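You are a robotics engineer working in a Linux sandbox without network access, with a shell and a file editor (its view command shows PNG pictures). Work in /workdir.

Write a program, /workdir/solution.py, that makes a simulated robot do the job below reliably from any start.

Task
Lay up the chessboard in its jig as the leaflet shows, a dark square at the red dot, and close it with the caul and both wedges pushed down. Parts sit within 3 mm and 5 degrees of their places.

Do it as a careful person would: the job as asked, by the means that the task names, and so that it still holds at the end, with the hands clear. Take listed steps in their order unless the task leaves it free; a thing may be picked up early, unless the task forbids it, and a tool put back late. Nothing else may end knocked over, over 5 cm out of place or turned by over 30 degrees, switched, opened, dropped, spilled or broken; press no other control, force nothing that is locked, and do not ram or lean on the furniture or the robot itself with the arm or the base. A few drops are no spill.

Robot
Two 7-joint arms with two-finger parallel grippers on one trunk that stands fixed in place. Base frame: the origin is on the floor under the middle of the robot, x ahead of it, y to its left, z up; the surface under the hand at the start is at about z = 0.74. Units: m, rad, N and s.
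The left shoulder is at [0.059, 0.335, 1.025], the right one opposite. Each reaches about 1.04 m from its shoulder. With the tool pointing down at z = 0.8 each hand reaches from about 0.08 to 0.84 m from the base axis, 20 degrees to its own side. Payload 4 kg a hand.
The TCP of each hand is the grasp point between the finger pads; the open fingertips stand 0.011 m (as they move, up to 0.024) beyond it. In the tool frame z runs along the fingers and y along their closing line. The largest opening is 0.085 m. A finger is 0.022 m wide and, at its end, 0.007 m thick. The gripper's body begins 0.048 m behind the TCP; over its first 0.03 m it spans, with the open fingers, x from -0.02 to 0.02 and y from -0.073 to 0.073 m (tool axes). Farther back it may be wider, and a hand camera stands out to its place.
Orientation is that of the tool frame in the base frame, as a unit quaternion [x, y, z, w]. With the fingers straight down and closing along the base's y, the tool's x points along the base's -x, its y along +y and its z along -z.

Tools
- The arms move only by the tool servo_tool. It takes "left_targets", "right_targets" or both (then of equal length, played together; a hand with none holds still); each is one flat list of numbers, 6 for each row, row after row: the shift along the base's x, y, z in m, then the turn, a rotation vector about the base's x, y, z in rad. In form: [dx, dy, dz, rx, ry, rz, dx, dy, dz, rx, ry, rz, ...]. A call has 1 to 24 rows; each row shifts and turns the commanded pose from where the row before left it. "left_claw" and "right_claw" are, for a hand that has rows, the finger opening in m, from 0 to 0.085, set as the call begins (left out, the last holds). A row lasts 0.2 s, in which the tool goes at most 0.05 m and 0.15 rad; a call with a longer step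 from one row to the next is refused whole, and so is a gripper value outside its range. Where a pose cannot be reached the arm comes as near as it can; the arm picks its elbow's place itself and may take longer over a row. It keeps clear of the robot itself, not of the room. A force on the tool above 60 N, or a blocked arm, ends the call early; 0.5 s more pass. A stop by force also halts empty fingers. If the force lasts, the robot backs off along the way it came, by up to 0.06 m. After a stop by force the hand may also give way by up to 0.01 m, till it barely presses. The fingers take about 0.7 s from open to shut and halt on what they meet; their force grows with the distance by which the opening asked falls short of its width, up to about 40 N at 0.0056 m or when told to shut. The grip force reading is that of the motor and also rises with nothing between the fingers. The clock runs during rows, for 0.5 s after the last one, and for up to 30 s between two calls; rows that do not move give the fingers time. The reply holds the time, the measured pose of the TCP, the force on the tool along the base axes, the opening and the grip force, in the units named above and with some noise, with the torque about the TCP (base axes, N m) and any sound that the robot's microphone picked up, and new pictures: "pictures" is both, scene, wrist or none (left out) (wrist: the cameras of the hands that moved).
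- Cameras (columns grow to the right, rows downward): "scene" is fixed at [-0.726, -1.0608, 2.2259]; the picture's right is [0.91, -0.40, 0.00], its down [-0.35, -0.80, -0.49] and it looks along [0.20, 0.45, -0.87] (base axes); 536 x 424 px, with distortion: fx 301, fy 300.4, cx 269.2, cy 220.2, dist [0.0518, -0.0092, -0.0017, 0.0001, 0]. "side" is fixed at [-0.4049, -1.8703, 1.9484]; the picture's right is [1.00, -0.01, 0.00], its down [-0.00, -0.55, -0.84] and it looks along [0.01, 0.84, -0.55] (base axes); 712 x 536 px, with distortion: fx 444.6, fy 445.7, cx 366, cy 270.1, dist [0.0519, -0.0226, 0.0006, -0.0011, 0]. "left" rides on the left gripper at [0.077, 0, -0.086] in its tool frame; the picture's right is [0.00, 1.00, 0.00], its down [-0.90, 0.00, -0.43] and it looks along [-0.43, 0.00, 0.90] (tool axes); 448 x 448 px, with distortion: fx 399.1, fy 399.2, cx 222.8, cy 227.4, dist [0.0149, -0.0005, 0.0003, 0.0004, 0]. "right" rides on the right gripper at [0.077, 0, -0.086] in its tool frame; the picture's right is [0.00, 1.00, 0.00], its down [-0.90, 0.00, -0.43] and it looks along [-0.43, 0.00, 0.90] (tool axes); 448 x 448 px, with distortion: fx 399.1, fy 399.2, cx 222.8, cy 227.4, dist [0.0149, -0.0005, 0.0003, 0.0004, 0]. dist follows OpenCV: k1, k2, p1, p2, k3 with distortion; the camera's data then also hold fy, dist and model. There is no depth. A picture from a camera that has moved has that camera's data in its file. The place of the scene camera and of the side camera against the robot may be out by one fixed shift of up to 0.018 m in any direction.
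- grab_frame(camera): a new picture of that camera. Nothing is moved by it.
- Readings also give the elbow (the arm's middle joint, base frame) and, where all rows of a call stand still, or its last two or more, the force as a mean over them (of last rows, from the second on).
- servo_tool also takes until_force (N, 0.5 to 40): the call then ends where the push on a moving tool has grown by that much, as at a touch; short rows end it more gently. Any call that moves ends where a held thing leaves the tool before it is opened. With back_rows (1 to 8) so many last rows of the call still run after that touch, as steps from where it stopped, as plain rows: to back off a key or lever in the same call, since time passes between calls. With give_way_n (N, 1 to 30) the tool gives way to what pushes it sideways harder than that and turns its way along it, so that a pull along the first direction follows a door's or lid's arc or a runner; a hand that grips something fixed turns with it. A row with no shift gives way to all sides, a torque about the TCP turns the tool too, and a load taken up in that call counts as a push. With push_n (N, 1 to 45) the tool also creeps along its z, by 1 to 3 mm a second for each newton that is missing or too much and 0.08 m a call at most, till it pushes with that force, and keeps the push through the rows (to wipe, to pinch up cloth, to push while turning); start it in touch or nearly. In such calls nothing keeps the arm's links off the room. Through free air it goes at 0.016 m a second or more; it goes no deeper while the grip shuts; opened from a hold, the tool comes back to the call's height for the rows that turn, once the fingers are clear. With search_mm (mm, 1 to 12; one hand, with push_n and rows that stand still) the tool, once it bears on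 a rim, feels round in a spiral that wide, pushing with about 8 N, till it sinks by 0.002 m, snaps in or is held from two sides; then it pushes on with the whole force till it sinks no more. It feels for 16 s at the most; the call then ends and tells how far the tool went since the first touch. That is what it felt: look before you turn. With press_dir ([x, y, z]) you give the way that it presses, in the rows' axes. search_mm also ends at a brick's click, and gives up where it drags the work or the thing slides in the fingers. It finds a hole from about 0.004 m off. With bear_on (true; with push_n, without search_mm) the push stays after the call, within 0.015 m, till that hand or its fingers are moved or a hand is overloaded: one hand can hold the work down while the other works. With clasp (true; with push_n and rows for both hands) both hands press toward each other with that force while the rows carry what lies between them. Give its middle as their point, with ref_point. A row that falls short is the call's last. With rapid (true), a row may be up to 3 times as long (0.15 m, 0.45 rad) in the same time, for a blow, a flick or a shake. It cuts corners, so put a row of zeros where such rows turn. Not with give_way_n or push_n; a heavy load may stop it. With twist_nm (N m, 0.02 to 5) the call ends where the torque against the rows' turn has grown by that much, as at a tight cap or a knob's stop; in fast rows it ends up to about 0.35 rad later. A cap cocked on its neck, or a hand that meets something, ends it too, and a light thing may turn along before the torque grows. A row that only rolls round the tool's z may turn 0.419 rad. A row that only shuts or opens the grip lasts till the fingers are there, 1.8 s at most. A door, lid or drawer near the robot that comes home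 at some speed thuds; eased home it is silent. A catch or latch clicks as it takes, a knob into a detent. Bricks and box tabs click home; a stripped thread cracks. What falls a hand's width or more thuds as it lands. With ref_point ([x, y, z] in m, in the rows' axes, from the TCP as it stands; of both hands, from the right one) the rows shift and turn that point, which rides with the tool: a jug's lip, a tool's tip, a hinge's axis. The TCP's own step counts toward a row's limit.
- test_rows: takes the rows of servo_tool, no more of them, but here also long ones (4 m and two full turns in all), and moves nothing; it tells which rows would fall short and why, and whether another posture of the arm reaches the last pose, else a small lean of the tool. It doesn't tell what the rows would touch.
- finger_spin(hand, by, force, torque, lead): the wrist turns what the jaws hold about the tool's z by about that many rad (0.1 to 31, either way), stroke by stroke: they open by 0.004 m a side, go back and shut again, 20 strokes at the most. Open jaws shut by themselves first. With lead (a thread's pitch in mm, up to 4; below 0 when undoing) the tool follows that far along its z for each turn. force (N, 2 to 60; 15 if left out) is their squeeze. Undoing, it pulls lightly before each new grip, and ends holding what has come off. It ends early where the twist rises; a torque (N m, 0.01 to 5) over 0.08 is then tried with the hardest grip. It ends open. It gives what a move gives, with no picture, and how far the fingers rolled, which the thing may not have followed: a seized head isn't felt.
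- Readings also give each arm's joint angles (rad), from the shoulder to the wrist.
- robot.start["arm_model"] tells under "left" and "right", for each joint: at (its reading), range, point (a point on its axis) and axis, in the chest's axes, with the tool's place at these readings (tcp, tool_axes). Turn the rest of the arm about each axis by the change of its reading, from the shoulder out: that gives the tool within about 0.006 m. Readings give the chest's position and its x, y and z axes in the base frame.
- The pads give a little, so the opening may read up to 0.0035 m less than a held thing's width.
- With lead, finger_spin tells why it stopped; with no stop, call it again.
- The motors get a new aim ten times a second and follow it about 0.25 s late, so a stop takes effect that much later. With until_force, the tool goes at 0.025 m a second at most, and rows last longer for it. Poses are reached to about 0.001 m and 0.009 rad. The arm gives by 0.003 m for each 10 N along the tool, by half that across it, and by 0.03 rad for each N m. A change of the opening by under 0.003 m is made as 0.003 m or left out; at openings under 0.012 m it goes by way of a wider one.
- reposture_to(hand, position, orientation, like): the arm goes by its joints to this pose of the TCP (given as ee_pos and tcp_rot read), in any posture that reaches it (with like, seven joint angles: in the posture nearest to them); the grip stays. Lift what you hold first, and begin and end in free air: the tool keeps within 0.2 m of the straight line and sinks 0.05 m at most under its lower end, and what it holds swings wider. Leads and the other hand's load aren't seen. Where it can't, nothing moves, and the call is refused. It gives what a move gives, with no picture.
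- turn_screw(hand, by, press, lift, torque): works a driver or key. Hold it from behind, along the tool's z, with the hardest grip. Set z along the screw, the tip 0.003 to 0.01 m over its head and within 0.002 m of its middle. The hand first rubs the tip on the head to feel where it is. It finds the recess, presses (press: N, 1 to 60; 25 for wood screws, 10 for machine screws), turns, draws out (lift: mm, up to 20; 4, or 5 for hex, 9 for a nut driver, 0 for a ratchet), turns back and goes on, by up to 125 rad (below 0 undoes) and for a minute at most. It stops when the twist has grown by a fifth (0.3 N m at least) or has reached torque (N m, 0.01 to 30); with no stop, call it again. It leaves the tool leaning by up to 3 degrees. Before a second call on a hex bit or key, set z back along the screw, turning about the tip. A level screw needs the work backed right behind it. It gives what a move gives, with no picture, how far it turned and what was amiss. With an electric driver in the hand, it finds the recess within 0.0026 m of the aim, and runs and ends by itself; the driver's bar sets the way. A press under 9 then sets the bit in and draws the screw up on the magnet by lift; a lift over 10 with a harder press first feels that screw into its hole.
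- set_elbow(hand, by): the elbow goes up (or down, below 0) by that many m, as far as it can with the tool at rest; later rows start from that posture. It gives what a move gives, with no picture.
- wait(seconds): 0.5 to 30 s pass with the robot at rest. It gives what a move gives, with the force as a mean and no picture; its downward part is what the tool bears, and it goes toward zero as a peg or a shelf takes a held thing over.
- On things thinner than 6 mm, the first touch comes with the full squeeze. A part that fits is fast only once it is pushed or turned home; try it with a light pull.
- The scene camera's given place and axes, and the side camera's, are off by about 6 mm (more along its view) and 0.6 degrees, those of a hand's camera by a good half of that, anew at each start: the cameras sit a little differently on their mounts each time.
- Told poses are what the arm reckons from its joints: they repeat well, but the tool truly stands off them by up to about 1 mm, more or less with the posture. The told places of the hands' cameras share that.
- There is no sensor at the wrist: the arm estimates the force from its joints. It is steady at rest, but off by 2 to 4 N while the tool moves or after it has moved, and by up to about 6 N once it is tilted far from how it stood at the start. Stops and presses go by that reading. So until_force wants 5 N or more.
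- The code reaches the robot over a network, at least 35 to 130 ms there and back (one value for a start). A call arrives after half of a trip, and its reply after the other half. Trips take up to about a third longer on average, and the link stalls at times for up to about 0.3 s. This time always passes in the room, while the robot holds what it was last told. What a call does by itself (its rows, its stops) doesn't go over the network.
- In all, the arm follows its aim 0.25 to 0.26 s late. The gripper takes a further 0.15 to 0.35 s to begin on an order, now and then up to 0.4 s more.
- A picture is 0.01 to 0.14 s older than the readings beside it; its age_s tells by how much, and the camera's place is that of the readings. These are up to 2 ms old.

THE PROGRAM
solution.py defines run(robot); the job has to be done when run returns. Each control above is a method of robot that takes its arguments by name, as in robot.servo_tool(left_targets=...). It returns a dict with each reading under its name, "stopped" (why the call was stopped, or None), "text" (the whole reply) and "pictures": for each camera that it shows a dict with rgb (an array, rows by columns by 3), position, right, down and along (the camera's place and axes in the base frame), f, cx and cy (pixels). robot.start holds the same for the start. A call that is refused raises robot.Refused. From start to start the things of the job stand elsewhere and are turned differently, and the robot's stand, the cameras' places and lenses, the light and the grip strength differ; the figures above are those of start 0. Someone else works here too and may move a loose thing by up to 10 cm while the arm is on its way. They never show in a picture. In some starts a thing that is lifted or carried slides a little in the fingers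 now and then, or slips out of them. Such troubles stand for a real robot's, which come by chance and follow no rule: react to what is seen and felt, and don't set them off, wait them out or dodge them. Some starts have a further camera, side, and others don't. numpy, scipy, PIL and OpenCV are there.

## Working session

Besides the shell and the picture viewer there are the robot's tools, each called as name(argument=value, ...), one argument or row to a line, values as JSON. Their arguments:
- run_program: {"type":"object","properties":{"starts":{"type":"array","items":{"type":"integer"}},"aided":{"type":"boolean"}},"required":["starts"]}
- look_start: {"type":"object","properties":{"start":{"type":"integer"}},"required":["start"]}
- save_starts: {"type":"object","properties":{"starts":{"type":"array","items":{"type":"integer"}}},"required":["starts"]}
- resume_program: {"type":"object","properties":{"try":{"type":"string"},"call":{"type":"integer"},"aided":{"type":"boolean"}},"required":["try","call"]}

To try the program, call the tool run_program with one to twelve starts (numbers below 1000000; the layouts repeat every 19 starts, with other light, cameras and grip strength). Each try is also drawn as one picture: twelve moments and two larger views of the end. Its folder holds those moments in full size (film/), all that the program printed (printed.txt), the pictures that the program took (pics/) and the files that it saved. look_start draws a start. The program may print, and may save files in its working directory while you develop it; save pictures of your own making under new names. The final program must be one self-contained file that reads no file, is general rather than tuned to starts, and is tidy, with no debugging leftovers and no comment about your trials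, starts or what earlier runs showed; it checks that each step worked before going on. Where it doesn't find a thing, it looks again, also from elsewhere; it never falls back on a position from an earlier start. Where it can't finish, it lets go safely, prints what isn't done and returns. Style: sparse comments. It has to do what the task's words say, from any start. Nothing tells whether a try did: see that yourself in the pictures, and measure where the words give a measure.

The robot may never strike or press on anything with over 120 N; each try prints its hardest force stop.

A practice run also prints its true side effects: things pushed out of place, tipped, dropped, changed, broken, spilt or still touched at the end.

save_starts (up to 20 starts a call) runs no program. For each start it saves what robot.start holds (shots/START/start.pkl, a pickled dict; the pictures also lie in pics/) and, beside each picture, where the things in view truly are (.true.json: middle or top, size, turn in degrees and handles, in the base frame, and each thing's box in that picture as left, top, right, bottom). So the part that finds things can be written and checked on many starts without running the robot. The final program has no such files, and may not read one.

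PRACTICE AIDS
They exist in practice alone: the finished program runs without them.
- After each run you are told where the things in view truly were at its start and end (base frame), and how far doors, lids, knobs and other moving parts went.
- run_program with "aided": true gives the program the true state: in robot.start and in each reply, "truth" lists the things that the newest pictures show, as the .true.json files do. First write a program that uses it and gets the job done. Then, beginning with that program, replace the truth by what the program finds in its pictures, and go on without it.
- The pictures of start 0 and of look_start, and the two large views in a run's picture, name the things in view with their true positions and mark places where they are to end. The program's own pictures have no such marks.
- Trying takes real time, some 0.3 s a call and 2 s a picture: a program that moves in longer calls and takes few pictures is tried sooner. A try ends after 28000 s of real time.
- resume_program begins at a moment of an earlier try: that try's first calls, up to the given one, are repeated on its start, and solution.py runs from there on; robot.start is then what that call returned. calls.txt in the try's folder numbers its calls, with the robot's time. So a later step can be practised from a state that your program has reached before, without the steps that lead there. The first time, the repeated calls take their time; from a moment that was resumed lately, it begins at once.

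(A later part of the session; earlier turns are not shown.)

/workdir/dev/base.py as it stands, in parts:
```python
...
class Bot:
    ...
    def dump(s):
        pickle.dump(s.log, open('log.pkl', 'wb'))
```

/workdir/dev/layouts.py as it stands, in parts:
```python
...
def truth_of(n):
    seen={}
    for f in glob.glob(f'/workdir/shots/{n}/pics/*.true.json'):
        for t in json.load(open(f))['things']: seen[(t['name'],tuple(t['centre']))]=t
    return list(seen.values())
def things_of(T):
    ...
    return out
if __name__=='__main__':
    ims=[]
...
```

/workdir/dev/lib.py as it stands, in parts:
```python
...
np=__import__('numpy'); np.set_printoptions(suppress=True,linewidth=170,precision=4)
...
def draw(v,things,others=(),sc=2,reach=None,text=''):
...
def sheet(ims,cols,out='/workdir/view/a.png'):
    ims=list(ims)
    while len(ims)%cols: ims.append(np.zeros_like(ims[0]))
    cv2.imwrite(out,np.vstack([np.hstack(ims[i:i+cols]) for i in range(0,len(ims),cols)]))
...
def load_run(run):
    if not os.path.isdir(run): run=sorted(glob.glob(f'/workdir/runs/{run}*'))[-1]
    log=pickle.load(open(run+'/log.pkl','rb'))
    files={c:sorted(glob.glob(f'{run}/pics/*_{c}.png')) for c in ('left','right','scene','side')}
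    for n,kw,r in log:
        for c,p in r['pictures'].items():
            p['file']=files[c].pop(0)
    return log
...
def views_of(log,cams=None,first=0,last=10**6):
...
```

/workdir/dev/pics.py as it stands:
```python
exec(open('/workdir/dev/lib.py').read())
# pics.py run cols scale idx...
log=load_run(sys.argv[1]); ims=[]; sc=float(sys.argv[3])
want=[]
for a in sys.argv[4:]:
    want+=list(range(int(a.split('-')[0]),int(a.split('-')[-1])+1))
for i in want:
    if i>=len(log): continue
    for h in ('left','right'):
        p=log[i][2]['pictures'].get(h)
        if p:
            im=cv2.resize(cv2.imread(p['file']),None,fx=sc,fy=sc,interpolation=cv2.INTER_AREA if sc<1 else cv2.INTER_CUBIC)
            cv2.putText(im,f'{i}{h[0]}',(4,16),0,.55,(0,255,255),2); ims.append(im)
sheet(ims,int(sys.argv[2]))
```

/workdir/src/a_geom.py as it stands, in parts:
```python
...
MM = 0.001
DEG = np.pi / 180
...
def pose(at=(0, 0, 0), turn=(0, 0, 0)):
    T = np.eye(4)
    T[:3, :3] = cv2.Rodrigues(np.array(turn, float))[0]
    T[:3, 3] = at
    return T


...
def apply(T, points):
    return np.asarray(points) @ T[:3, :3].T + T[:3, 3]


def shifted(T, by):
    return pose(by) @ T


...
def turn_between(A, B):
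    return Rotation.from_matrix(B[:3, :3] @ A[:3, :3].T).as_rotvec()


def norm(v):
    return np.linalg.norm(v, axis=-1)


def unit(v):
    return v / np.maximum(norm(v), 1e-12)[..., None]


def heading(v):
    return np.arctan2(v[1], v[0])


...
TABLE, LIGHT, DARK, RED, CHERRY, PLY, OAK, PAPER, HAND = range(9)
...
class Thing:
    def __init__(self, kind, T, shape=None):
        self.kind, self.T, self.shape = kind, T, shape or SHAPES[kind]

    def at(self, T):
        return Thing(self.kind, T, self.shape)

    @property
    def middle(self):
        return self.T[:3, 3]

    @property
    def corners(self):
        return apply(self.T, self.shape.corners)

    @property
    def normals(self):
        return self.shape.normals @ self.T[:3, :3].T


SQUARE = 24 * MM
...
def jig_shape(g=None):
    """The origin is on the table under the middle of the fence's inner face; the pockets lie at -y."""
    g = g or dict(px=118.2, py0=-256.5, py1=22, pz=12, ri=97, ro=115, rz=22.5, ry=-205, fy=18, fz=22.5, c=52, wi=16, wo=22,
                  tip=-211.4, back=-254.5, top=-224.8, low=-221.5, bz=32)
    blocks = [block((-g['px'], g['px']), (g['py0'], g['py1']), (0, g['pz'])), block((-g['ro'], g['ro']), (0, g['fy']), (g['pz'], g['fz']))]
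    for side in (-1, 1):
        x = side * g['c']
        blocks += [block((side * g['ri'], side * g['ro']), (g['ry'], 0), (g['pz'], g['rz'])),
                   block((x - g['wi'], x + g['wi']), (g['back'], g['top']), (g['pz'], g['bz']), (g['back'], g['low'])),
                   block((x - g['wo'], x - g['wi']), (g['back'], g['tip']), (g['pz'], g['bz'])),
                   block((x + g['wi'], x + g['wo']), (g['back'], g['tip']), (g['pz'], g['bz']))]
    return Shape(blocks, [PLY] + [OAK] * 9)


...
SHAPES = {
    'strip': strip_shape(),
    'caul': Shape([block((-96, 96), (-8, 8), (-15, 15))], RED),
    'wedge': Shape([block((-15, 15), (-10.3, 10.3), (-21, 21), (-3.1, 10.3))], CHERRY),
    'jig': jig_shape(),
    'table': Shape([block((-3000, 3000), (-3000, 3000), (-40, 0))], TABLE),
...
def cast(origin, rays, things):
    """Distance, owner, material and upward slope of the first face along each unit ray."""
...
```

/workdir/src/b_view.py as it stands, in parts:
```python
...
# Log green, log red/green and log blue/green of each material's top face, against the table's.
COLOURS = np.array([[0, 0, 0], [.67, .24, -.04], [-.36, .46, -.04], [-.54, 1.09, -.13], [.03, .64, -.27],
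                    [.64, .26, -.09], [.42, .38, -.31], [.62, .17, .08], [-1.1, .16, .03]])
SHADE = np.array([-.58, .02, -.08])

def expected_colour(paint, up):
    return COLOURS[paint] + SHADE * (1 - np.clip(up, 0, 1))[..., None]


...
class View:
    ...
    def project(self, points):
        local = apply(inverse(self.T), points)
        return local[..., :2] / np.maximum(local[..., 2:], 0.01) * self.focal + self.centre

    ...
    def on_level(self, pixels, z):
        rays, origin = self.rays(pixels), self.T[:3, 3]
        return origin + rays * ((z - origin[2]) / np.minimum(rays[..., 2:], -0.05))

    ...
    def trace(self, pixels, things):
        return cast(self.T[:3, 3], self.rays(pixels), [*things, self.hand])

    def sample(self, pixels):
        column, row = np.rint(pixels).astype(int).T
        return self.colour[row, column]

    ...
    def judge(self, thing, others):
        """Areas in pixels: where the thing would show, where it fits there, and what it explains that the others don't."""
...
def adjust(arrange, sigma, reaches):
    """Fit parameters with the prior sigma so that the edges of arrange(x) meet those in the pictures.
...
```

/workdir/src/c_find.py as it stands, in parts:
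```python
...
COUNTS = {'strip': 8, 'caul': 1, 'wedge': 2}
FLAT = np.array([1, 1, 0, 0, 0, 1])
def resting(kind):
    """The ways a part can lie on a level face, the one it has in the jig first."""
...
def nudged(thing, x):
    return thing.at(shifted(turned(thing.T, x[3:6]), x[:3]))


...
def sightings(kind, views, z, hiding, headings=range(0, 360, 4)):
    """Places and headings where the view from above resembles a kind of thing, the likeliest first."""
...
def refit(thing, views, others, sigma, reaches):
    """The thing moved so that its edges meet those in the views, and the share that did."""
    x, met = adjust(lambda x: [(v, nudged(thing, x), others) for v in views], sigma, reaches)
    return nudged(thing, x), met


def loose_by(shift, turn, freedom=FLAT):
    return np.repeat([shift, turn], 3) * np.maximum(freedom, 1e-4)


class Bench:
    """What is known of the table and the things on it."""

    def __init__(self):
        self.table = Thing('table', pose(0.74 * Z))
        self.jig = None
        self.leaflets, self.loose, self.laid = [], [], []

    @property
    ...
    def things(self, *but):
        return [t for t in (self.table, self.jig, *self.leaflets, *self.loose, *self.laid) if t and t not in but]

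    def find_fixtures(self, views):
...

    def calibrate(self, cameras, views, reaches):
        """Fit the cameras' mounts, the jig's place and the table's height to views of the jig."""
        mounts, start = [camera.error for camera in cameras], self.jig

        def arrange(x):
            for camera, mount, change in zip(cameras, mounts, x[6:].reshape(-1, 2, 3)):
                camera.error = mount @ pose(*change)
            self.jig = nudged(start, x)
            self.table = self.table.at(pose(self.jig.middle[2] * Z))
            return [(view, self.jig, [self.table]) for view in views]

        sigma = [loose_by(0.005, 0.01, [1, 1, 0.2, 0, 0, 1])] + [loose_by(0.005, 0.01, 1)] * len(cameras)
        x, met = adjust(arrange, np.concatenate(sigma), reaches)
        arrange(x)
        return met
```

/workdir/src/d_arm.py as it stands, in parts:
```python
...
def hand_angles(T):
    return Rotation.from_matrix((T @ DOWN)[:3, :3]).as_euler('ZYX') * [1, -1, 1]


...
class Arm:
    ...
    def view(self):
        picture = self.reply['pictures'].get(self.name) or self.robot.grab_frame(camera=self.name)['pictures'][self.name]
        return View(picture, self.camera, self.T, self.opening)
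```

View /workdir/view/a.png

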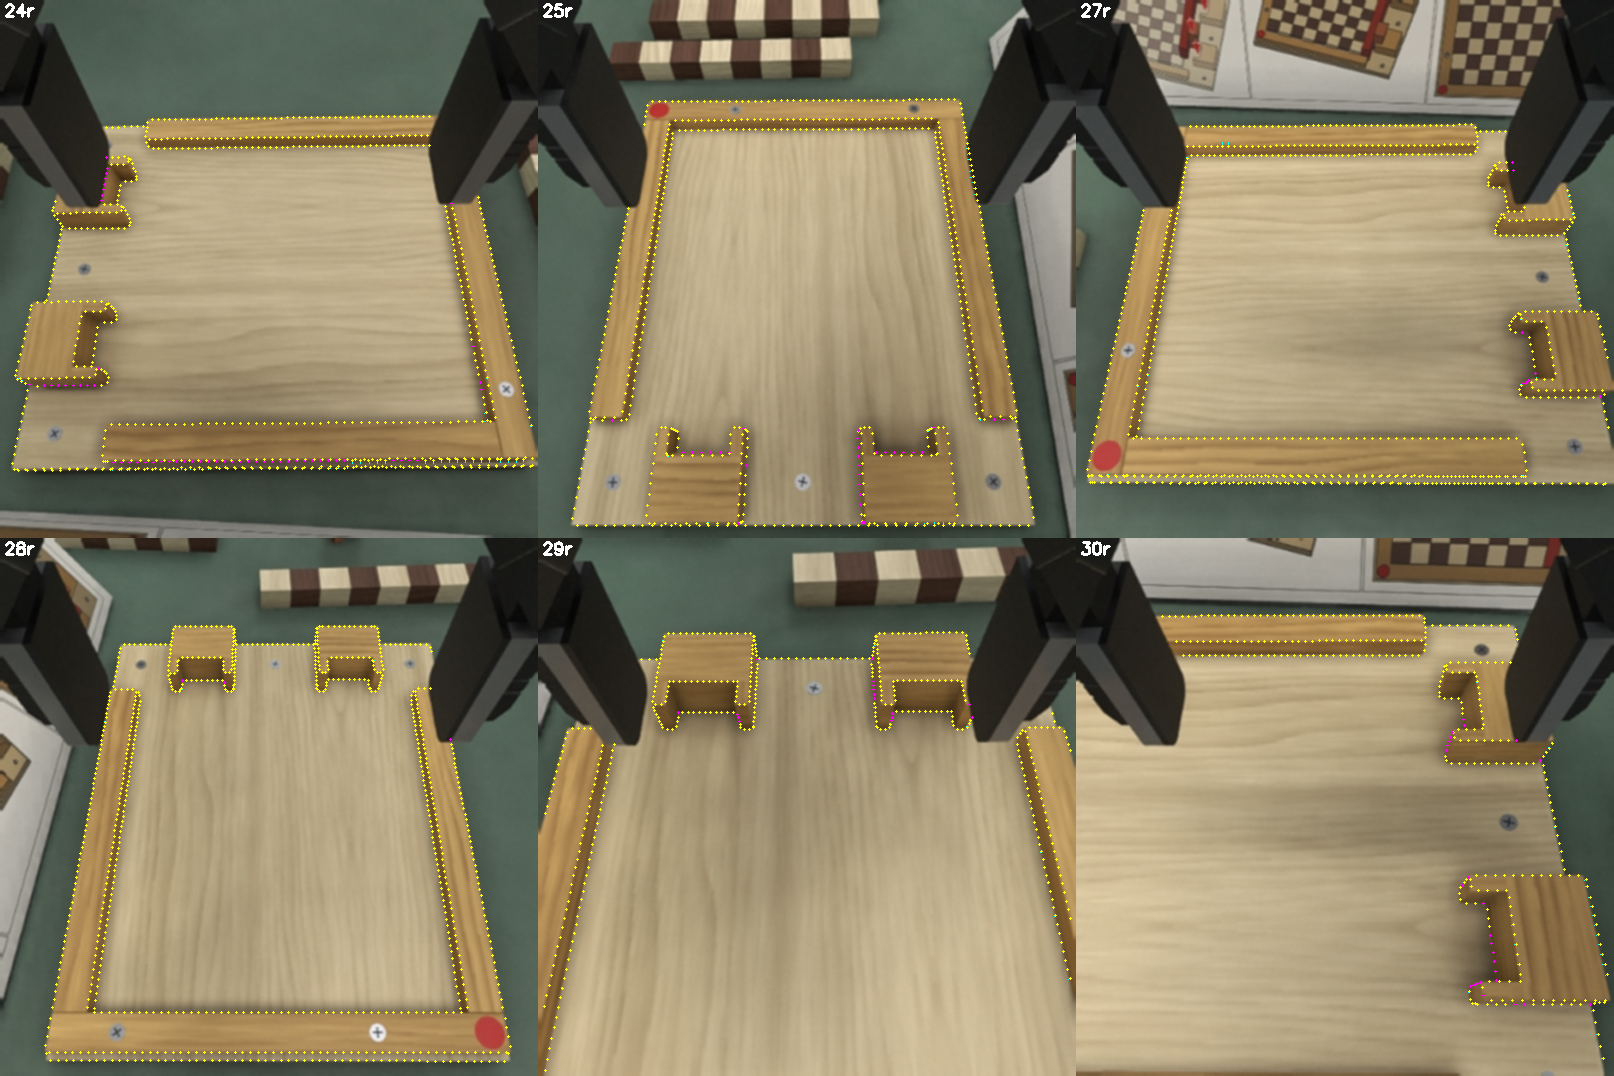

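```bash
cd /workdir; python - <<'E'
s=open('src/a_geom.py').read()
s=s.replace("""dict(px=118.2, py0=-256.5, py1=22, pz=12, ri=97, ro=115, rz=22.5, ry=-205, fy=18, fz=22.5, c=52, wi=16, wo=22,
                  tip=-211.4, back=-254.5, top=-224.8, low=-221.5, bz=32)""","""dict(px=118, py0=-258, py1=22, pz=12, ri=96.8, ro=114.8, rz=22.2, ry=-206.9, fy=18, fz=22.2, c=52, wi=15.9, wo=21.9,
                  tip=-213.1, back=-256.2, top=-226.6, low=-223.5, bz=31.3)""")
open('src/a_geom.py','w').write(s)
E
cat > dev/t5.py <<'E'
exec(open('/workdir/dev/layouts.py').read().split("if __name__")[0])
for run in sorted(glob.glob('/workdir/runs/009*')):
    log=load_run(run); V,cams=views_of(log,first=1); views=list(V.values()); b=Bench(); b.find_fixtures(views[:8])
    see=[v for v in views if v.judge(b.jig,[b.table])[0]>5000]
    met=b.calibrate(list(cams.values()),see,(12,8,5,3,2))
    print(run[-7:],len(see),'met %.2f'%met,b.jig.middle*1000, [c['age_s'].__round__(2) for n,k,r in log[:14] for h,c in r['pictures'].items()])
    if run[-2:] in ('38','50','33'):
      c=apply(b.jig.T,(0,-.12,.012))
      for v in see:
        t,m=refit(b.jig,[v],[b.table],loose_by(.003,.01,[1,1,1,0,0,1]),(4,2,2))
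        print('   ',v.name,(hand_angles(v.tool)/DEG).round().astype(int),((apply(t.T,(0,-.12,.012))-c)*1000).round(1),'%.1f mrad %.2f'%(turn_between(b.jig.T,t.T)[2]*1000,m))
E
python dev/t5.py
```

```text
start30 20 met 0.96 [605.8561  38.7265 740.9758] [0.09, 0.04, 0.03, 0.06, 0.06, 0.04, 0.05, 0.06, 0.04, 0.02, 0.05, 0.03, 0.05, 0.04, 0.04]
start33 20 met 0.95 [605.743  188.6622 740.1312] [0.04, 0.03, 0.03, 0.04, 0.03, 0.03, 0.05, 0.04, 0.05, 0.04, 0.04, 0.03, 0.02, 0.04, 0.04]
    2l [180 -22   0] [ 0.5 -0.3 -0.6] -0.5 mrad 0.99
    3l [-180  -22    0] [-0.1 -0.2 -0.6] -1.0 mrad 0.87
    7r [-180  -22    0] [ 0.1  0.7 -0.1] 0.6 mrad 0.92
    8r [-180  -22    0] [-0.2  0.3 -0.2] 0.8 mrad 0.84
    11l [180   0   0] [ 0.1 -0.1 -0.1] 0.4 mrad 0.97
    12l [90  0  0] [ 0.1  0.2 -0.1] -0.3 mrad 0.94
    13l [0 0 0] [ 0.2 -0.3  0.2] -0.1 mrad 0.99
    15l [-90   0   0] [-0.  0.  0.] -0.4 mrad 1.00
    16l [-90   0   0] [ 0.1 -0.2  0. ] -1.3 mrad 0.97
    18l [0 0 0] [-0.1  0.1  0.3] -1.9 mrad 0.97
    19l [90  0  0] [ 0.1  0.1 -0. ] 1.3 mrad 0.97
    20l [180   0   0] [ 0.   0.  -0.1] -0.4 mrad 0.91
    22r [-180    0  -12] [-0.1 -0.1 -0.1] 1.5 mrad 0.89
    23r [90  0  0] [-0.2  0.1 -0. ] 0.4 mrad 0.92
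    25r [0 0 0] [-0.1 -0.   0.1] 0.1 mrad 0.98
    26r [-90   0  12] [-0.2  0.1  0.1] -0.1 mrad 0.98
    27r [-90   0   0] [-0.1  0.  -0. ] 0.2 mrad 0.94
    28r [0 0 0] [-0.   0.1 -0. ] -0.8 mrad 0.84
    30r [ 90   0 -12] [-0.1 -0.   0.2] 0.8 mrad 0.98
    31r [180   0 -12] [-0.1  0.1 -0.2] 1.2 mrad 0.99
start34 20 met 0.97 [654.3296 137.8981 740.418 ] [0.09, 0.04, 0.02, 0.08, 0.04, 0.04, 0.02, 0.01, 0.03, 0.02, 0.04, 0.03, 0.04, 0.03, 0.03]
start38 20 met 0.89 [605.232   88.781  740.4136] [0.09, 0.11, 0.09, 0.08, 0.1, 0.1, 0.08, 0.09, 0.1, 0.08, 0.09, 0.08, 0.09, 0.1, 0.08]
    2l [-180  -22    0] [ 0.4 -0.3 -1.3] 0.9 mrad 1.00
    3l [-180  -22    0] [-0.1 -0.3  0.8] -0.4 mrad 0.90
    7r [-180  -22    0] [ 0.1  0.5 -0.4] 0.0 mrad 0.99
    8r [-180  -22    0] [0.3 0.4 0.3] 0.9 mrad 0.85
    11l [-180    0   12] [-0.2 -0.8  0.5] 0.4 mrad 0.90
    12l [ 90   0 -12] [-0.2 -0.6  0.1] -0.2 mrad 0.95
    13l [0 0 0] [-0.1 -0.9 -0.1] 0.6 mrad 0.99
    15l [-90   0   0] [-0.5 -1.2  0.3] -0.7 mrad 0.99
    16l [-90   0   0] [-0.3 -1.2  0.6] 1.1 mrad 0.98
    18l [0 0 0] [-0.2 -0.4 -0.3] 1.8 mrad 0.95
    19l [90  0  0] [-0.2 -0.6  0.3] 0.8 mrad 1.00
    20l [180   0   0] [-0.6 -1.   0.1] -0.9 mrad 0.96
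    22r [180   0   0] [ 0.2  0.7 -0.1] -0.1 mrad 0.98
    23r [90  0  0] [0.1 0.5 0.1] 0.4 mrad 0.93
    25r [0 0 0] [ 0.3  0.3 -0.3] -0.5 mrad 0.98
    26r [-90   0   0] [0.4 0.3 0.1] -0.0 mrad 1.00
    27r [-90   0   0] [ 0.3  0.4 -0.5] -1.4 mrad 0.94
    28r [0 0 0] [ 0.2  0.5 -0.1] -1.6 mrad 0.91
    30r [90  0  0] [0.3 0.5 0. ] 1.8 mrad 0.98
    31r [-180    0    0] [0.2 0.3 0.2] 0.2 mrad 0.94
start50 21 met 0.83 [604.6698 -11.8671 736.7939] [0.09, 0.09, 0.09, 0.11, 0.1, 0.09, 0.11, 0.1, 0.08, 0.1, 0.09, 0.09, 0.1, 0.09, 0.11]
    2l [-180  -22    0] [-0.2 -0.3 -1.2] 0.1 mrad 0.99
    3l [180 -22   0] [ 0.2 -0.3  0.2] -1.8 mrad 0.76
    7r [180 -22   0] [ 0.9  0.1 -0.8] -0.7 mrad 1.00
    8r [180 -22   0] [ 0.2 -0.3  0.7] -0.5 mrad 0.91
    10r [180 -22   0] [ 1.2 -0.   0.1] -2.0 mrad 0.95
    11l [180 -12  12] [-0.3 -0.2  0.3] -0.7 mrad 0.93
    12l [ 90 -12 -12] [-0.1 -0.2 -0.7] -1.7 mrad 0.97
    13l [  0   0 -12] [-1.5 -1.8 -0.2] -3.2 mrad 0.96
    15l [-90   0  12] [-0.4 -0.1 -0.2] 1.7 mrad 0.98
    16l [-90   0  12] [-0.2 -0.1  0.1] 3.3 mrad 0.98
    20l [  0   0 -12] [-0.6 -2.1  0.5] -0.3 mrad 0.99
    21l [90  0  0] [-0.6 -0.   0.1] -1.4 mrad 0.98
    22l [180   0   0] [-1.4  0.6  0.5] -2.3 mrad 0.91
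    24r [180   0   0] [-0. -0.  0.] -0.2 mrad 0.89
    25r [90  0  0] [ 0.2  0.1 -0.1] -0.4 mrad 0.93
    27r [0 0 0] [ 0.3  0.1 -0.3] -0.5 mrad 0.99
    28r [-90   0   0] [0.  0.1 0.1] -0.4 mrad 0.99
    29r [-90   0   0] [0.2 0.1 0.1] -0.1 mrad 0.96
    30r [0 0 0] [ 0.3  0.4 -0.1] -1.6 mrad 0.92
    32r [90  0  0] [ 0.2  0.1 -0.2] -0.0 mrad 0.99
    33r [180   0   0] [0.3 0.1 0.2] -0.8 mrad 0.93
```

```bash
cd /workdir; python - <<'E'
s=open('src/c_find.py').read()
s=s[:s.index("    def calibrate")]+'''    def calibrate(self, camera, views):
        """Fit a camera's mount and the jig's place to views of the jig from all sides."""
        mount, jig = camera.error, self.jig

        def arrange(x):
            camera.error = mount @ pose(x[6:9], x[9:])
            return [(view, nudged(jig, x), [self.table]) for view in views]

        x, met = adjust(arrange, np.r_[loose_by(0.005, 0.01), loose_by(0.005, 0.01, 1)], (12, 8, 5, 3, 2))
        self.jig = arrange(x)[0][1]
        return met
'''
s=s.replace("np.maximum(freedom, 1e-4)","np.maximum(freedom, 1e-3)")
open('src/c_find.py','w').write(s)
E
cat > dev/t6.py <<'E'
exec(open('/workdir/dev/layouts.py').read().split("if __name__")[0])
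for run in sorted(glob.glob('/workdir/runs/009*')):
    log=load_run(run); V,cams=views_of(log,first=1); views=list(V.values()); b=Bench(); b.find_fixtures(views[:8]); J=b.jig
    for h,c in cams.items():
        mine=[v for v in views if v.arm==h]; S,F,N=mine[:4],mine[4:8],mine[8:]
        out=[]
        for name,sub in (('all',S+F+N),('N',N),('S+N',S+N),('S+F',S+F),('S+N02',S+N[::2]),('S+N13',S+N[1::2]),('N02',N[::2])):
            c.error=np.eye(4); b.jig=J; met=b.calibrate(c,sub)
            p=apply(c.error,(0,0.01,.17)); r=cv2.Rodrigues(c.error[:3,:3])[0].ravel()
            if name=='all': p0,r0=p,r; out.append('%s %.2f'%((b.jig.middle*1000).round(1),met))
            else: out.append('%s %s %.1f'%(name,((p-p0)*1000).round(1),(r-r0)[2]*1000))
        print(run[-2:],h[0],' '.join(out))
E
python dev/t6.py
```

```text
30 l [606.   38.4 740. ] 0.96 N [ 0.1 -0.1 -0. ] 0.9 S+N [-0.1 -0.2  0. ] 0.5 S+F [-0.2  0.3 -0.1] 1.1 S+N02 [-0.1 -0.2 -0.1] 0.9 S+N13 [ 0.  -0.1 -0.1] 0.4 N02 [ 0.4 -0.1  0. ] -5.6
30 r [605.6  38.9 740. ] 0.96 N [0.1 0.1 0.2] -0.8 S+N [-0.   0.1  0.2] -0.0 S+F [-0.  -0.1 -0. ] 0.8 S+N02 [-0.1  0.1  0.1] 0.9 S+N13 [-0.1  0.   0.3] 0.4 N02 [-0.2 -0.1  0.1] 3.0
33 l [605.9 188.6 740. ] 0.96 N [ 0.1 -0.   0. ] 0.1 S+N [-0.  -0.1  0. ] -0.1 S+F [ 0.1  0.  -0. ] 0.8 S+N02 [-0.1 -0.3 -0.2] -0.0 S+N13 [-4.  -0.1 -0.1] -0.4 N02 [-0.3 -0.1 -0. ] 4.7
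33 r [605.6 188.7 740. ] 0.93 N [-0.1 -0.1 -0. ] 1.1 S+N [-0.1 -0.1  0. ] 0.5 S+F [-0.3  0.2 -0. ] -0.7 S+N02 [-0.1 -0.1  0.1] 0.6 S+N13 [-0.   0.  -0.1] 0.1 N02 [-0.2  0.   0.1] 1.2
34 l [654.5 137.8 740. ] 0.97 N [-0.  -0.1  0.1] 0.5 S+N [-0.1 -0.   0.2] -0.3 S+F [ 0.2  0.  -0. ] 0.4 S+N02 [-0.1 -0.1  0.2] -0.4 S+N13 [0.  0.  0.1] -0.6 N02 [-0.  -0.2  0.1] 0.4
34 r [654.2 138.  740. ] 0.97 N [-0.1 -0.1  0.3] 0.5 S+N [-0.1 -0.1  0.2] 0.5 S+F [ 0.1  0.1 -0.1] -0.2 S+N02 [-0.2 -0.1  0.3] 0.6 S+N13 [-0.  -0.   0.1] 0.0 N02 [-0.  -0.1  0.3] -1.0
38 l [605.1  87.9 740. ] 0.96 N [-0.2 -0.3 -0. ] 3.9 S+N [-0.2 -0.1 -0. ] 0.3 S+F [ 0.1  0.1 -0. ] -0.6 S+N02 [ 0.1 -0.2  0.1] -0.9 S+N13 [-0.1  0.2 -0.2] -1.2 N02 [ 0.1 -0.2  0.1] -2.4
38 r [605.4  89.2 740. ] 0.96 N [0.1 0.1 0. ] 1.1 S+N [ 0. -0.  0.] 0.1 S+F [-0.2 -0.   0. ] -0.4 S+N02 [ 0.1 -0.1 -0.1] 0.8 S+N13 [-0.   0.1  0.1] -0.8 N02 [ 0.1 -0.1 -0.1] -0.5
50 l [603.5 -12.  740. ] 0.88 N [0.1 0.3 0.6] -8.7 S+N [-0.1  0.3  0.2] -0.6 S+F [-0.3  0.8 -0.5] 1.3 S+N02 [-0.5  0.5 -0.1] 1.3 S+N13 [ 0.6 -0.1 -0.2] 2.3 N02 [-0.5  0.2 -0.2] 1.8
50 r [604.8 -11.7 740. ] 0.96 N [-0.1 -0.2  0. ] 0.7 S+N [-0.1  0.   0.1] 0.3 S+F [ 0.1  0.1 -0.1] 0.2 S+N02 [-0.   0.   0.2] -0.1 S+N13 [ -1.7 -10.3  -0.9] 1.7 N02 [ 0.1 -0.2  0. ] -3.2
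```

```bash
cd /workdir; python - <<'E'
s=open('src/a_geom.py').read()
s=s.replace('''    @property
    def normals(self):
        return self.shape.normals @ self.T[:3, :3].T
''','''    @property
    def normals(self):
        return self.shape.normals @ self.T[:3, :3].T

    def lattice(self, share=1.0):
        """Points spread evenly through a one-block thing."""
        weights = [np.stack([0.5 - t, 0.5 + t], -1) for t in (np.linspace(-0.5, 0.5, n) * share for n in (13, 3, 3))]
        return np.einsum('ai,bj,ck,ijkx->abcx', *weights, self.corners[0].reshape(2, 2, 2, 3)).reshape(-1, 3)
''')
open('src/a_geom.py','w').write(s)
s=open('src/b_view.py').read()
s=s.replace('''    def sample(self, pixels):''','''    def shows(self, thing, others):
        """The share of a part that is in plain view."""
        pixels = self.project(thing.lattice(0.8))
        inside = self.inside(pixels)
        return (self.trace(pixels[inside], [thing, *others])[1] == 0).sum() / len(pixels) if inside.any() else 0.0

    def sample(self, pixels):''')
open('src/b_view.py','w').write(s)
s=open('src/c_find.py').read()
s=s.replace('''class Bench:''','''def judged(thing, views, others):
    """The shares of a thing's picture that fit it and that only it explains, and the latter's area."""
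    shown, fitting, gain = sum(view.judge(thing, others) for view in views)
    return fitting / max(shown, 1), gain / max(shown, 1), gain


def let_down(thing, others):
    """The part as it would come to rest on whatever lies under it."""
    points = thing.lattice(0.97)
    sky = thing.middle + 100 * Z
    rays = unit(points - sky)
    heights = sky[2] + rays[:, 2] * cast(sky, rays, others)[0]
    slopes = np.array(list(itertools.product(np.linspace(-0.4, 0.4, 41), repeat=2)))
    lifts = (heights - points[:, 2] - slopes @ (points - thing.middle)[:, :2].T).max(1)
    best = (lifts + 0.1 * MM * norm(slopes)).argmin()
    return nudged(thing, np.r_[lifts[best] * Z, slopes[best, 1], -slopes[best, 0], 0])


class Bench:''')
s+='''
    def missing(self, kind):
        return COUNTS[kind] - sum(part.kind == kind for part in self.loose + self.laid)

    def guesses(self, kind, at, yaw, view, others):
        """Poses of a part that could be behind a sighting: every way up, on the table or on something."""
        pixel = view.project(at)
        turns = np.arange(8) * np.pi / 4 if kind == 'wedge' else [0]
        for rest, turn in itertools.product(resting(kind), turns):
            seen_at = self.level + rest[2, 3] * (1 if kind == 'wedge' else 1.5)
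            flat = Thing(kind, pose((*view.on_level(pixel, seen_at)[:2], self.level), (yaw + turn) * Z) @ rest)
            yield flat, FLAT
            lift = let_down(flat, others).middle[2] - flat.middle[2]
            if lift > 2 * MM:
                parallax = view.on_level(pixel, seen_at + lift) - view.on_level(pixel, seen_at)
                yield let_down(flat.at(shifted(flat.T, parallax)), others), np.array([1, 1, 0.3, 0.3, 0.3, 1])

    def identify(self, kind, at, yaw, views, others):
        """The part that best explains a sighting, or None."""
        probe = Thing(kind, pose((*at[:2], self.level + SHAPES[kind].half[2]), yaw * Z))
        views = sorted((v for v in views if v.shows(probe, others) > 0.2), key=lambda v: -v.shows(probe, others))[:3]
        if not views:
            return None
        if kind != 'wedge':
            slid = [pose(k * SQUARE * X, k * np.pi * Z) for k in (0, -1, 1, -2, 2, -3, 3)]
            T = max((probe.T @ S for S in slid), key=lambda T: judged(probe.at(T), views, others)[2])
            at, yaw = np.r_[T[:2, 3], at[2]], heading(T[:3, 0])
        found = []
        for guess, freedom in self.guesses(kind, at, yaw, views[0], others):
            part, met = refit(guess, views, others, loose_by(0.006, 0.3 if kind == 'wedge' else 0.08, freedom), (10, 5, 3))
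            fit, own, gain = judged(part, views, others)
            if fit > 0.7 and own > 0.3 and met > 0.5:
                found.append((gain * (1 + 0.3 * met), part))
        return max(found, key=lambda pair: pair[0])[1] if found else None

    def search(self, views):
        """Look for the parts that are unaccounted for."""
        for kind in filter(self.missing, COUNTS):
            seen_at = self.level + SHAPES[kind].half[2] * (1 if kind == 'wedge' else 1.5)
            for at, yaw, _ in sightings(kind, views, seen_at, self.things(self.table, self.jig))[:3 * self.missing(kind) + 2]:
                part = self.missing(kind) and self.identify(kind, at, yaw, views, self.things())
                if part:
                    self.loose.append(part)
'''
open('src/c_find.py','w').write(s)
E
cat > dev/t7.py <<'E'
exec(open('/workdir/dev/layouts.py').read().split("if __name__")[0])
def report(b,n):
    T=things_of(truth_of(n%19)); out=[]
    for p in b.loose:
        t=min((t for t in T if t.kind==p.kind),key=lambda t:norm(t.middle-p.middle))
        a=turn_between(t.T,p.T)
        if p.kind=='caul': a=min(a,turn_between(t.T@pose(turn=np.pi*Z),p.T),key=norm)
        e=norm(t.middle-p.middle)*1000; a=norm(a)/DEG
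        out.append('%s%.1f/%.0f%s'%(p.kind[0],e,a,'!!!' if e>6 or a>8 else ''))
    return ' '.join(out)+(' MISSING' if len(b.loose)<11 else '')
if __name__=='__main__':
  for run in sorted(glob.glob('/workdir/runs/00[%s]*'%sys.argv[1])):
    n=int(run.split('start')[1]); log=load_run(run); V,cams=views_of(log,first=1); views=list(V.values()); b=Bench(); b.find_fixtures(views[:8])
    for h,c in cams.items():
        mine=[v for v in views if v.arm==h]; b.calibrate(c,mine[:8])
    t0=time.time(); b.search(views[:8]); print(n,report(b,n),'%.1fs'%(time.time()-t0),flush=True)
E
(python dev/t7.py 97 > /tmp/a.txt & python dev/t7.py 8 > /tmp/b.txt; wait; cat /tmp/a.txt /tmp/b.txt)
```

```text
19 s3.9/0 s4.3/0 s0.8/0 s1.0/0 s3.7/0 s1.2/0 s1.3/0 s2.9/1 w1.4/1 w1.6/1 MISSING 13.0s
20 s3.0/0 s2.5/0 s3.2/0 s1.0/0 s1.5/0 s2.3/0 s0.6/1 s1.1/0 w2.4/3 w2.4/2 MISSING 9.4s
21 s3.1/0 s3.0/0 s2.9/0 s2.1/0 s6.6/0!!! s6.5/0!!! s5.9/0 s6.2/0!!! w6.3/174!!! w2.5/1 MISSING 12.2s
22 s0.9/0 s2.0/0 s1.2/0 s1.9/0 s1.6/0 s1.7/0 s1.7/0 s2.0/0 w1.2/0 w1.6/1 MISSING 7.9s
23 s0.9/0 s1.0/0 s0.3/0 s4.1/1 s0.3/0 s3.2/0 s3.4/0 s1.2/0 c4.4/0 MISSING 11.9s
24 s3.9/0 s3.3/0 s4.2/0 s2.9/0 s4.3/0 s2.6/0 s3.0/0 s3.1/0 c2.4/0 w4.5/3 w2.3/2 10.5s
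25 s2.5/0 s2.3/1 s2.3/0 s2.7/1 s2.7/0 s2.2/0 s0.9/0 s2.4/0 c2.0/0 w4.1/167!!! MISSING 8.4s
26 s2.5/0 s2.0/0 s2.6/0 s2.4/0 s3.6/0 s3.2/0 s2.9/0 s3.6/0 c2.7/1 w2.3/2 MISSING 13.5s
27 s1.7/0 s3.1/0 s2.1/0 s1.4/0 s2.6/0 s2.1/0 s3.6/0 s3.5/0 w0.4/1 w1.2/2 MISSING 11.1s
28 s1.5/0 s4.1/0 s3.0/0 s2.0/0 s3.5/0 s3.9/0 s2.7/0 s4.1/0 c3.8/0 w2.7/1 w3.2/1 7.8s
30 s1.7/0 s1.3/0 s1.8/0 s1.5/0 s1.6/0 s2.0/0 s1.5/0 s1.5/0 w4.0/169!!! MISSING 12.9s
33 s1.2/1 s1.7/0 s1.3/0 s1.2/0 s1.0/0 s1.6/0 s1.4/0 s1.3/0 w1.3/3 MISSING 9.7s
34 s0.9/0 s0.4/0 s0.8/0 s0.8/0 s1.0/0 s0.3/0 s0.3/0 s47.1/0!!! c0.1/0 w0.5/1 MISSING 11.4s
38 s0.8/0 s0.6/0 s1.3/0 s1.5/0 s1.6/0 s0.1/0 s1.9/0 s0.2/1 w1.9/179!!! MISSING 8.9s
50 s0.5/0 s0.5/0 s0.7/0 s0.2/0 s0.9/0 s0.5/0 s1.6/0 s1.7/0 c1.2/0 w0.7/0 w0.6/1 8.8s
29 s3.1/0 s2.0/0 s3.1/0 s0.5/0 s0.8/0 s2.4/0 s1.4/0 s0.7/0 w2.8/1 w2.5/1 MISSING 12.1s
30 s0.5/0 s1.0/0 s0.6/0 s0.5/0 s1.3/0 s1.0/0 s1.9/0 s1.1/0 w2.1/170!!! MISSING 13.1s
31 s1.8/0 s1.4/0 s1.5/0 s1.2/0 s1.3/0 s1.0/0 s0.9/0 s1.8/0 c1.2/0 w1.7/0 w1.9/1 10.7s
32 s2.6/0 s2.5/0 s6.6/0!!! s7.0/0!!! s2.5/0 s7.2/0!!! s3.1/0 s6.2/0!!! w1.9/0 MISSING 13.3s
33 s3.4/0 s5.8/0 s3.3/0 s6.0/0!!! s3.9/0 s6.2/0!!! s3.8/0 s6.0/0 w3.7/1 MISSING 12.6s
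34 s3.3/0 s3.2/0 s3.2/0 s3.2/0 s2.7/0 s3.1/0 s2.8/0 s2.9/0 c2.5/0 w3.3/1 MISSING 14.0s
35 s5.1/0 s4.4/0 s4.7/0 s7.0/1!!! s5.8/0 s6.3/0!!! s4.5/1 s6.4/0!!! w5.3/179!!! w3.5/1 MISSING 8.7s
36 s1.7/0 s2.0/0 s3.6/0 s2.4/1 s1.8/0 s3.8/0 s1.9/0 s4.3/1 w2.0/1 MISSING 9.4s
37 s1.8/0 s1.9/0 s0.9/0 s0.4/0 s0.6/0 s1.2/1 s1.8/0 s1.8/0 w0.6/177!!! MISSING 11.8s
```

```bash
cd /workdir; cat > dev/t8.py <<'E'
exec(open('/workdir/dev/layouts.py').read().split("if __name__")[0])
names='TABLE LIGHT DARK RED CHERRY PLY OAK'.split(); S={}
for run in sorted(glob.glob('/workdir/runs/00[789]*')):
    n=int(run.split('start')[1]); log=load_run(run); V,cams=views_of(log,first=1); views=list(V.values())[:8]
    T=[t for t in things_of(truth_of(n%19)) if t.kind in COUNTS]; table=Thing('table',pose(.74*Z))
    for v in views:
        for t in T:
            if v.shows(t,[table])<.8: continue
            c=[refit(u,[v],[table],loose_by(.008,.02),(12,6,3)) for u in ([t,t.at(t.T@pose(turn=np.pi*Z))] if t.kind=='strip' else [t])]
            u,met=max(c,key=lambda c:c[1])
            if met<.5: continue
            px=np.dstack(np.meshgrid(np.arange(448.),np.arange(448.)))
            o=v.project(u.corners[0]); lo,hi=np.clip([o.min(0)-3,o.max(0)+3],0,447).astype(int); px=px[lo[1]:hi[1],lo[0]:hi[0]]
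            _,own,paint,up=[a.reshape(px.shape[:2]) for a in v.trace(px.reshape(-1,2),[u,table])]
            for p in np.unique(paint[own==0]):
                for top in (1,0):
                    m=cv2.erode(((own==0)&(paint==p)&((up>.5)==top)).astype(np.uint8),np.ones((5,5)))>0
                    if m.sum()>10: S.setdefault((p,top),[]).append(np.median(v.sample(px[m]),0))
for (p,top),c in sorted(S.items()):
    c=np.array(c); print(names[p],'top' if top else 'side',len(c),'model',expected_colour(p,np.array(float(top))).round(2),'pct5/50/95',*np.percentile(c,[3,50,97],axis=0).round(2))
pickle.dump(S,open('/tmp/cols.pkl','wb'))
E
python dev/t8.py; python dev/pics.py 009_start30 4 0.9 2-10 
```

```text
LIGHT side 103 model [ 0.09  0.26 -0.12] pct5/50/95 [-0.16  0.2  -0.11] [ 0.08  0.22 -0.09] [ 0.18  0.24 -0.07]
LIGHT top 384 model [ 0.67  0.24 -0.04] pct5/50/95 [ 0.61  0.22 -0.05] [ 0.69  0.23 -0.04] [ 0.77  0.24 -0.03]
DARK side 101 model [-0.94  0.48 -0.12] pct5/50/95 [-1.23  0.38 -0.14] [-0.99  0.42 -0.11] [-0.85  0.46 -0.07]
DARK top 384 model [-0.36  0.46 -0.04] pct5/50/95 [-0.41  0.41 -0.04] [-0.3   0.43 -0.02] [-0.2   0.45 -0.01]
RED side 14 model [-1.12  1.11 -0.21] pct5/50/95 [-1.24  0.81 -0.24] [-1.06  0.95 -0.14] [-0.94  1.13 -0.09]
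RED top 37 model [-0.54  1.09 -0.13] pct5/50/95 [-0.56  1.02 -0.11] [-0.45  1.04 -0.08] [-0.39  1.09 -0.06]
CHERRY side 71 model [-0.55  0.66 -0.35] pct5/50/95 [-0.67  0.54 -0.34] [-0.48  0.59 -0.28] [-0.35  0.65 -0.21]
CHERRY top 92 model [ 0.03  0.64 -0.27] pct5/50/95 [-0.05  0.6  -0.28] [ 0.07  0.63 -0.25] [ 0.16  0.65 -0.22]
```

View /workdir/view/a.png

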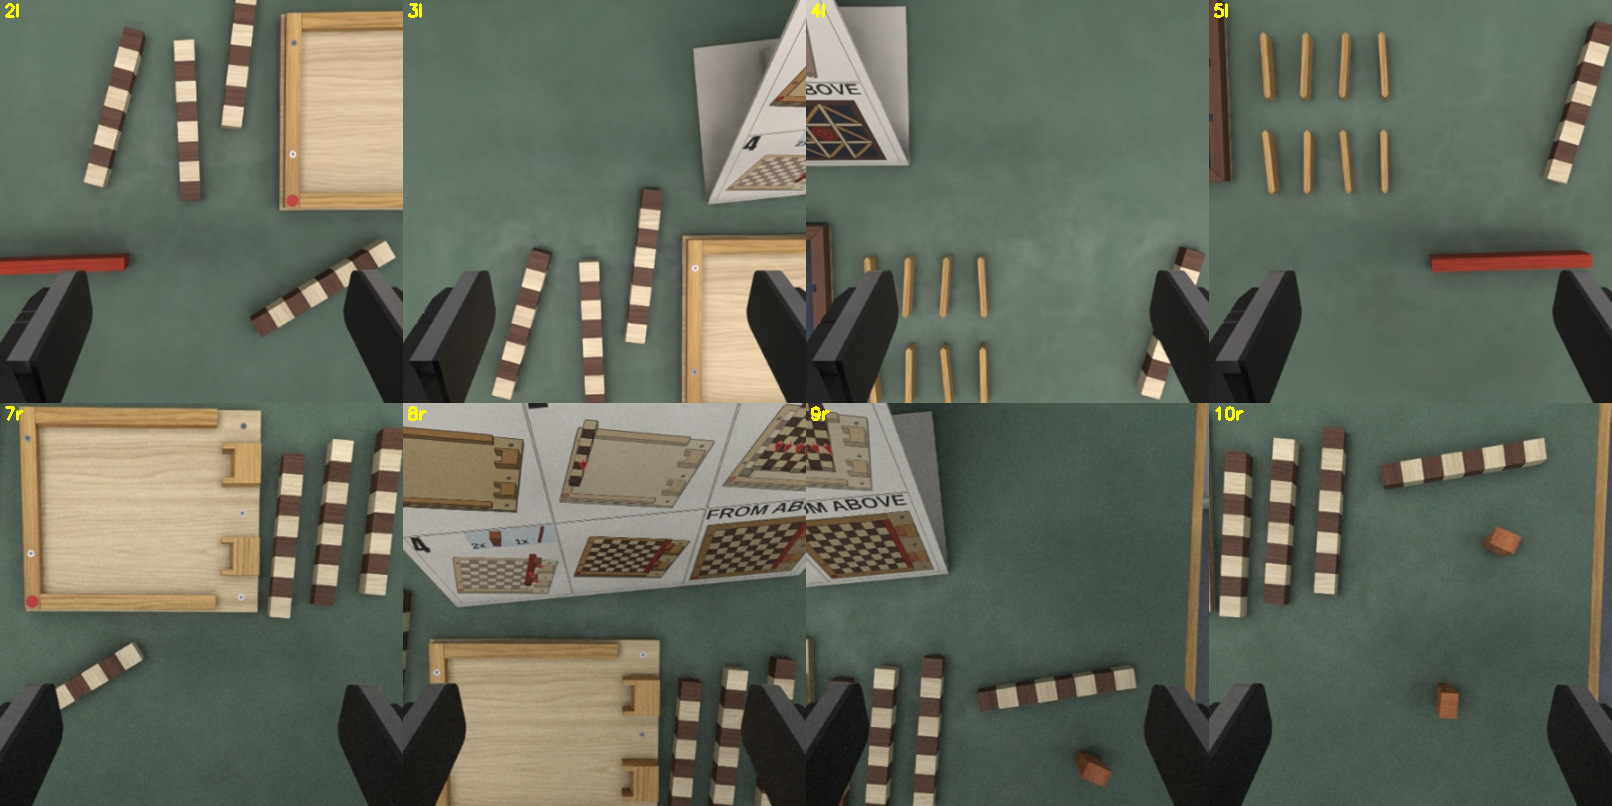

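```bash
cd /workdir; python - <<'E'
s=open('src/b_view.py').read()
s=s.replace("[.67, .24, -.04], [-.36, .46, -.04], [-.54, 1.09, -.13], [.03, .64, -.27]","[.68, .23, -.04], [-.32, .44, -.03], [-.47, 1.02, -.09], [.06, .62, -.25]")
s=s.replace("SHADE = np.array([-.58, .02, -.08])","SHADE = np.array([-.6, -.02, -.06])")
open('src/b_view.py','w').write(s)
E
cat > dev/t9.py <<'E'
exec(open('/workdir/dev/t7.py').read().split("if __name__")[0].replace('.split("if __name__")[0])','')+'') if 0 else None
exec(open('/workdir/dev/layouts.py').read().split("if __name__")[0])
ims=[]
for run in sorted(glob.glob('/workdir/runs/009*')):
    n=int(run.split('start')[1]); log=load_run(run); V,cams=views_of(log,first=1); views=list(V.values()); b=Bench(); b.find_fixtures(views[:8])
    for h,c in cams.items():
        mine=[v for v in views if v.arm==h]; b.calibrate(c,mine[:8])
    for t in things_of(truth_of(n%19)):
        if t.kind in ('caul','wedge'):
            vs=[v for v in views[:8] if v.shows(t,b.things())>.2]
            u,met=refit(t,vs,b.things(),loose_by(.006,.3),(10,5,3))
            u2,met2=refit(t.at(t.T@pose(turn=np.pi*Z)),vs,b.things(),loose_by(.006,.3),(10,5,3))
            print(n,t.kind,len(vs),np.round(judged(t,vs,b.things()),2),np.round(judged(u,vs,b.things()),2),round(met,2),(u.middle-t.middle)*1000,'flip',np.round(judged(u2,vs,b.things()),2),round(met2,2))
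            v=max(vs,key=lambda v:v.shows(t,b.things())); im=draw(v,[u],b.things(),5,3)[::-1,::-1]; c=(v.project(u.middle if t.kind=='wedge' else apply(u.T,(.08,0,0)))*5).astype(int)+150
            ims.append(cv2.copyMakeBorder(im,*[150]*4,cv2.BORDER_CONSTANT)[c[1]-150:c[1]+150,c[0]-150:c[0]+150])
sheet(ims,5)
E
sed -i 1d dev/t9.py; python dev/t9.py
```

```text
30 caul 2 [   0.74    0.74 4568.27] [   0.77    0.77 4790.11] 0.98 [ 1.2945  0.8956 -0.    ] flip [   0.77    0.77 4790.11] 0.98
30 wedge 1 [  0.73   0.73 625.48] [  0.79   0.79 662.09] 1.0 [ 0.6908  1.4185 -0.    ] flip [  0.83   0.83 621.27] 0.84
30 wedge 2 [   0.75    0.75 1415.64] [   0.76    0.76 1430.7 ] 0.97 [ 0.9091  0.7946 -0.    ] flip [   0.68    0.64 1237.06] 0.59
33 caul 2 [   0.77    0.77 5082.34] [   0.79    0.79 5174.05] 1.0 [ 0.5451  0.9872 -0.0001] flip [   0.79    0.79 5174.05] 1.0
33 wedge 2 [   0.74    0.74 1178.02] [   0.75    0.75 1189.66] 0.94 [ 0.8646 -0.2866 -0.    ] flip [   0.68    0.67 1135.21] 0.62
33 wedge 4 [   0.79    0.79 2893.75] [   0.81    0.81 2937.47] 0.99 [ 0.6205  1.0067 -0.0001] flip [   0.74    0.72 2651.31] 0.63
34 caul 4 [   0.72    0.72 6116.63] [   0.72    0.72 6123.41] 1.0 [ 0.0832  0.0003 -0.0001] flip [   0.72    0.72 6123.41] 1.0
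34 wedge 4 [   0.72    0.72 1900.37] [   0.74    0.74 1927.77] 0.97 [-0.9603  0.4303  0.    ] flip [   0.68    0.65 1616.33] 0.57
34 wedge 3 [   0.8     0.8  2181.02] [   0.8     0.8  2191.18] 0.99 [-0.5052 -0.0947 -0.    ] flip [   0.76    0.71 1939.53] 0.72
38 caul 2 [   0.78    0.78 4425.06] [   0.8     0.8  4501.86] 0.98 [ 1.0434  0.3319 -0.    ] flip [   0.8     0.8  4501.86] 0.98
38 wedge 2 [   0.76    0.76 1170.43] [   0.77    0.77 1213.99] 0.91 [ 1.6916  1.0443 -0.0001] flip [   0.7     0.69 1142.79] 0.64
38 wedge 2 [   0.76    0.76 1205.11] [   0.78    0.78 1238.68] 0.98 [1.6102 0.6478 0.    ] flip [   0.79    0.78 1142.51] 0.8
50 caul 4 [   0.78    0.78 9471.58] [   0.81    0.81 9712.26] 0.97 [ 0.2788 -1.106   0.0001] flip [   0.81    0.81 9712.26] 0.97
50 wedge 2 [   0.79    0.79 1142.82] [   0.79    0.79 1138.49] 1.0 [-0.2274  0.502   0.    ] flip [   0.69    0.64 1053.48] 0.77
50 wedge 2 [   0.82    0.82 1244.23] [   0.82    0.82 1249.9 ] 1.0 [-0.1942  0.6401 -0.    ] flip [   0.76    0.72 1183.25] 0.7
```

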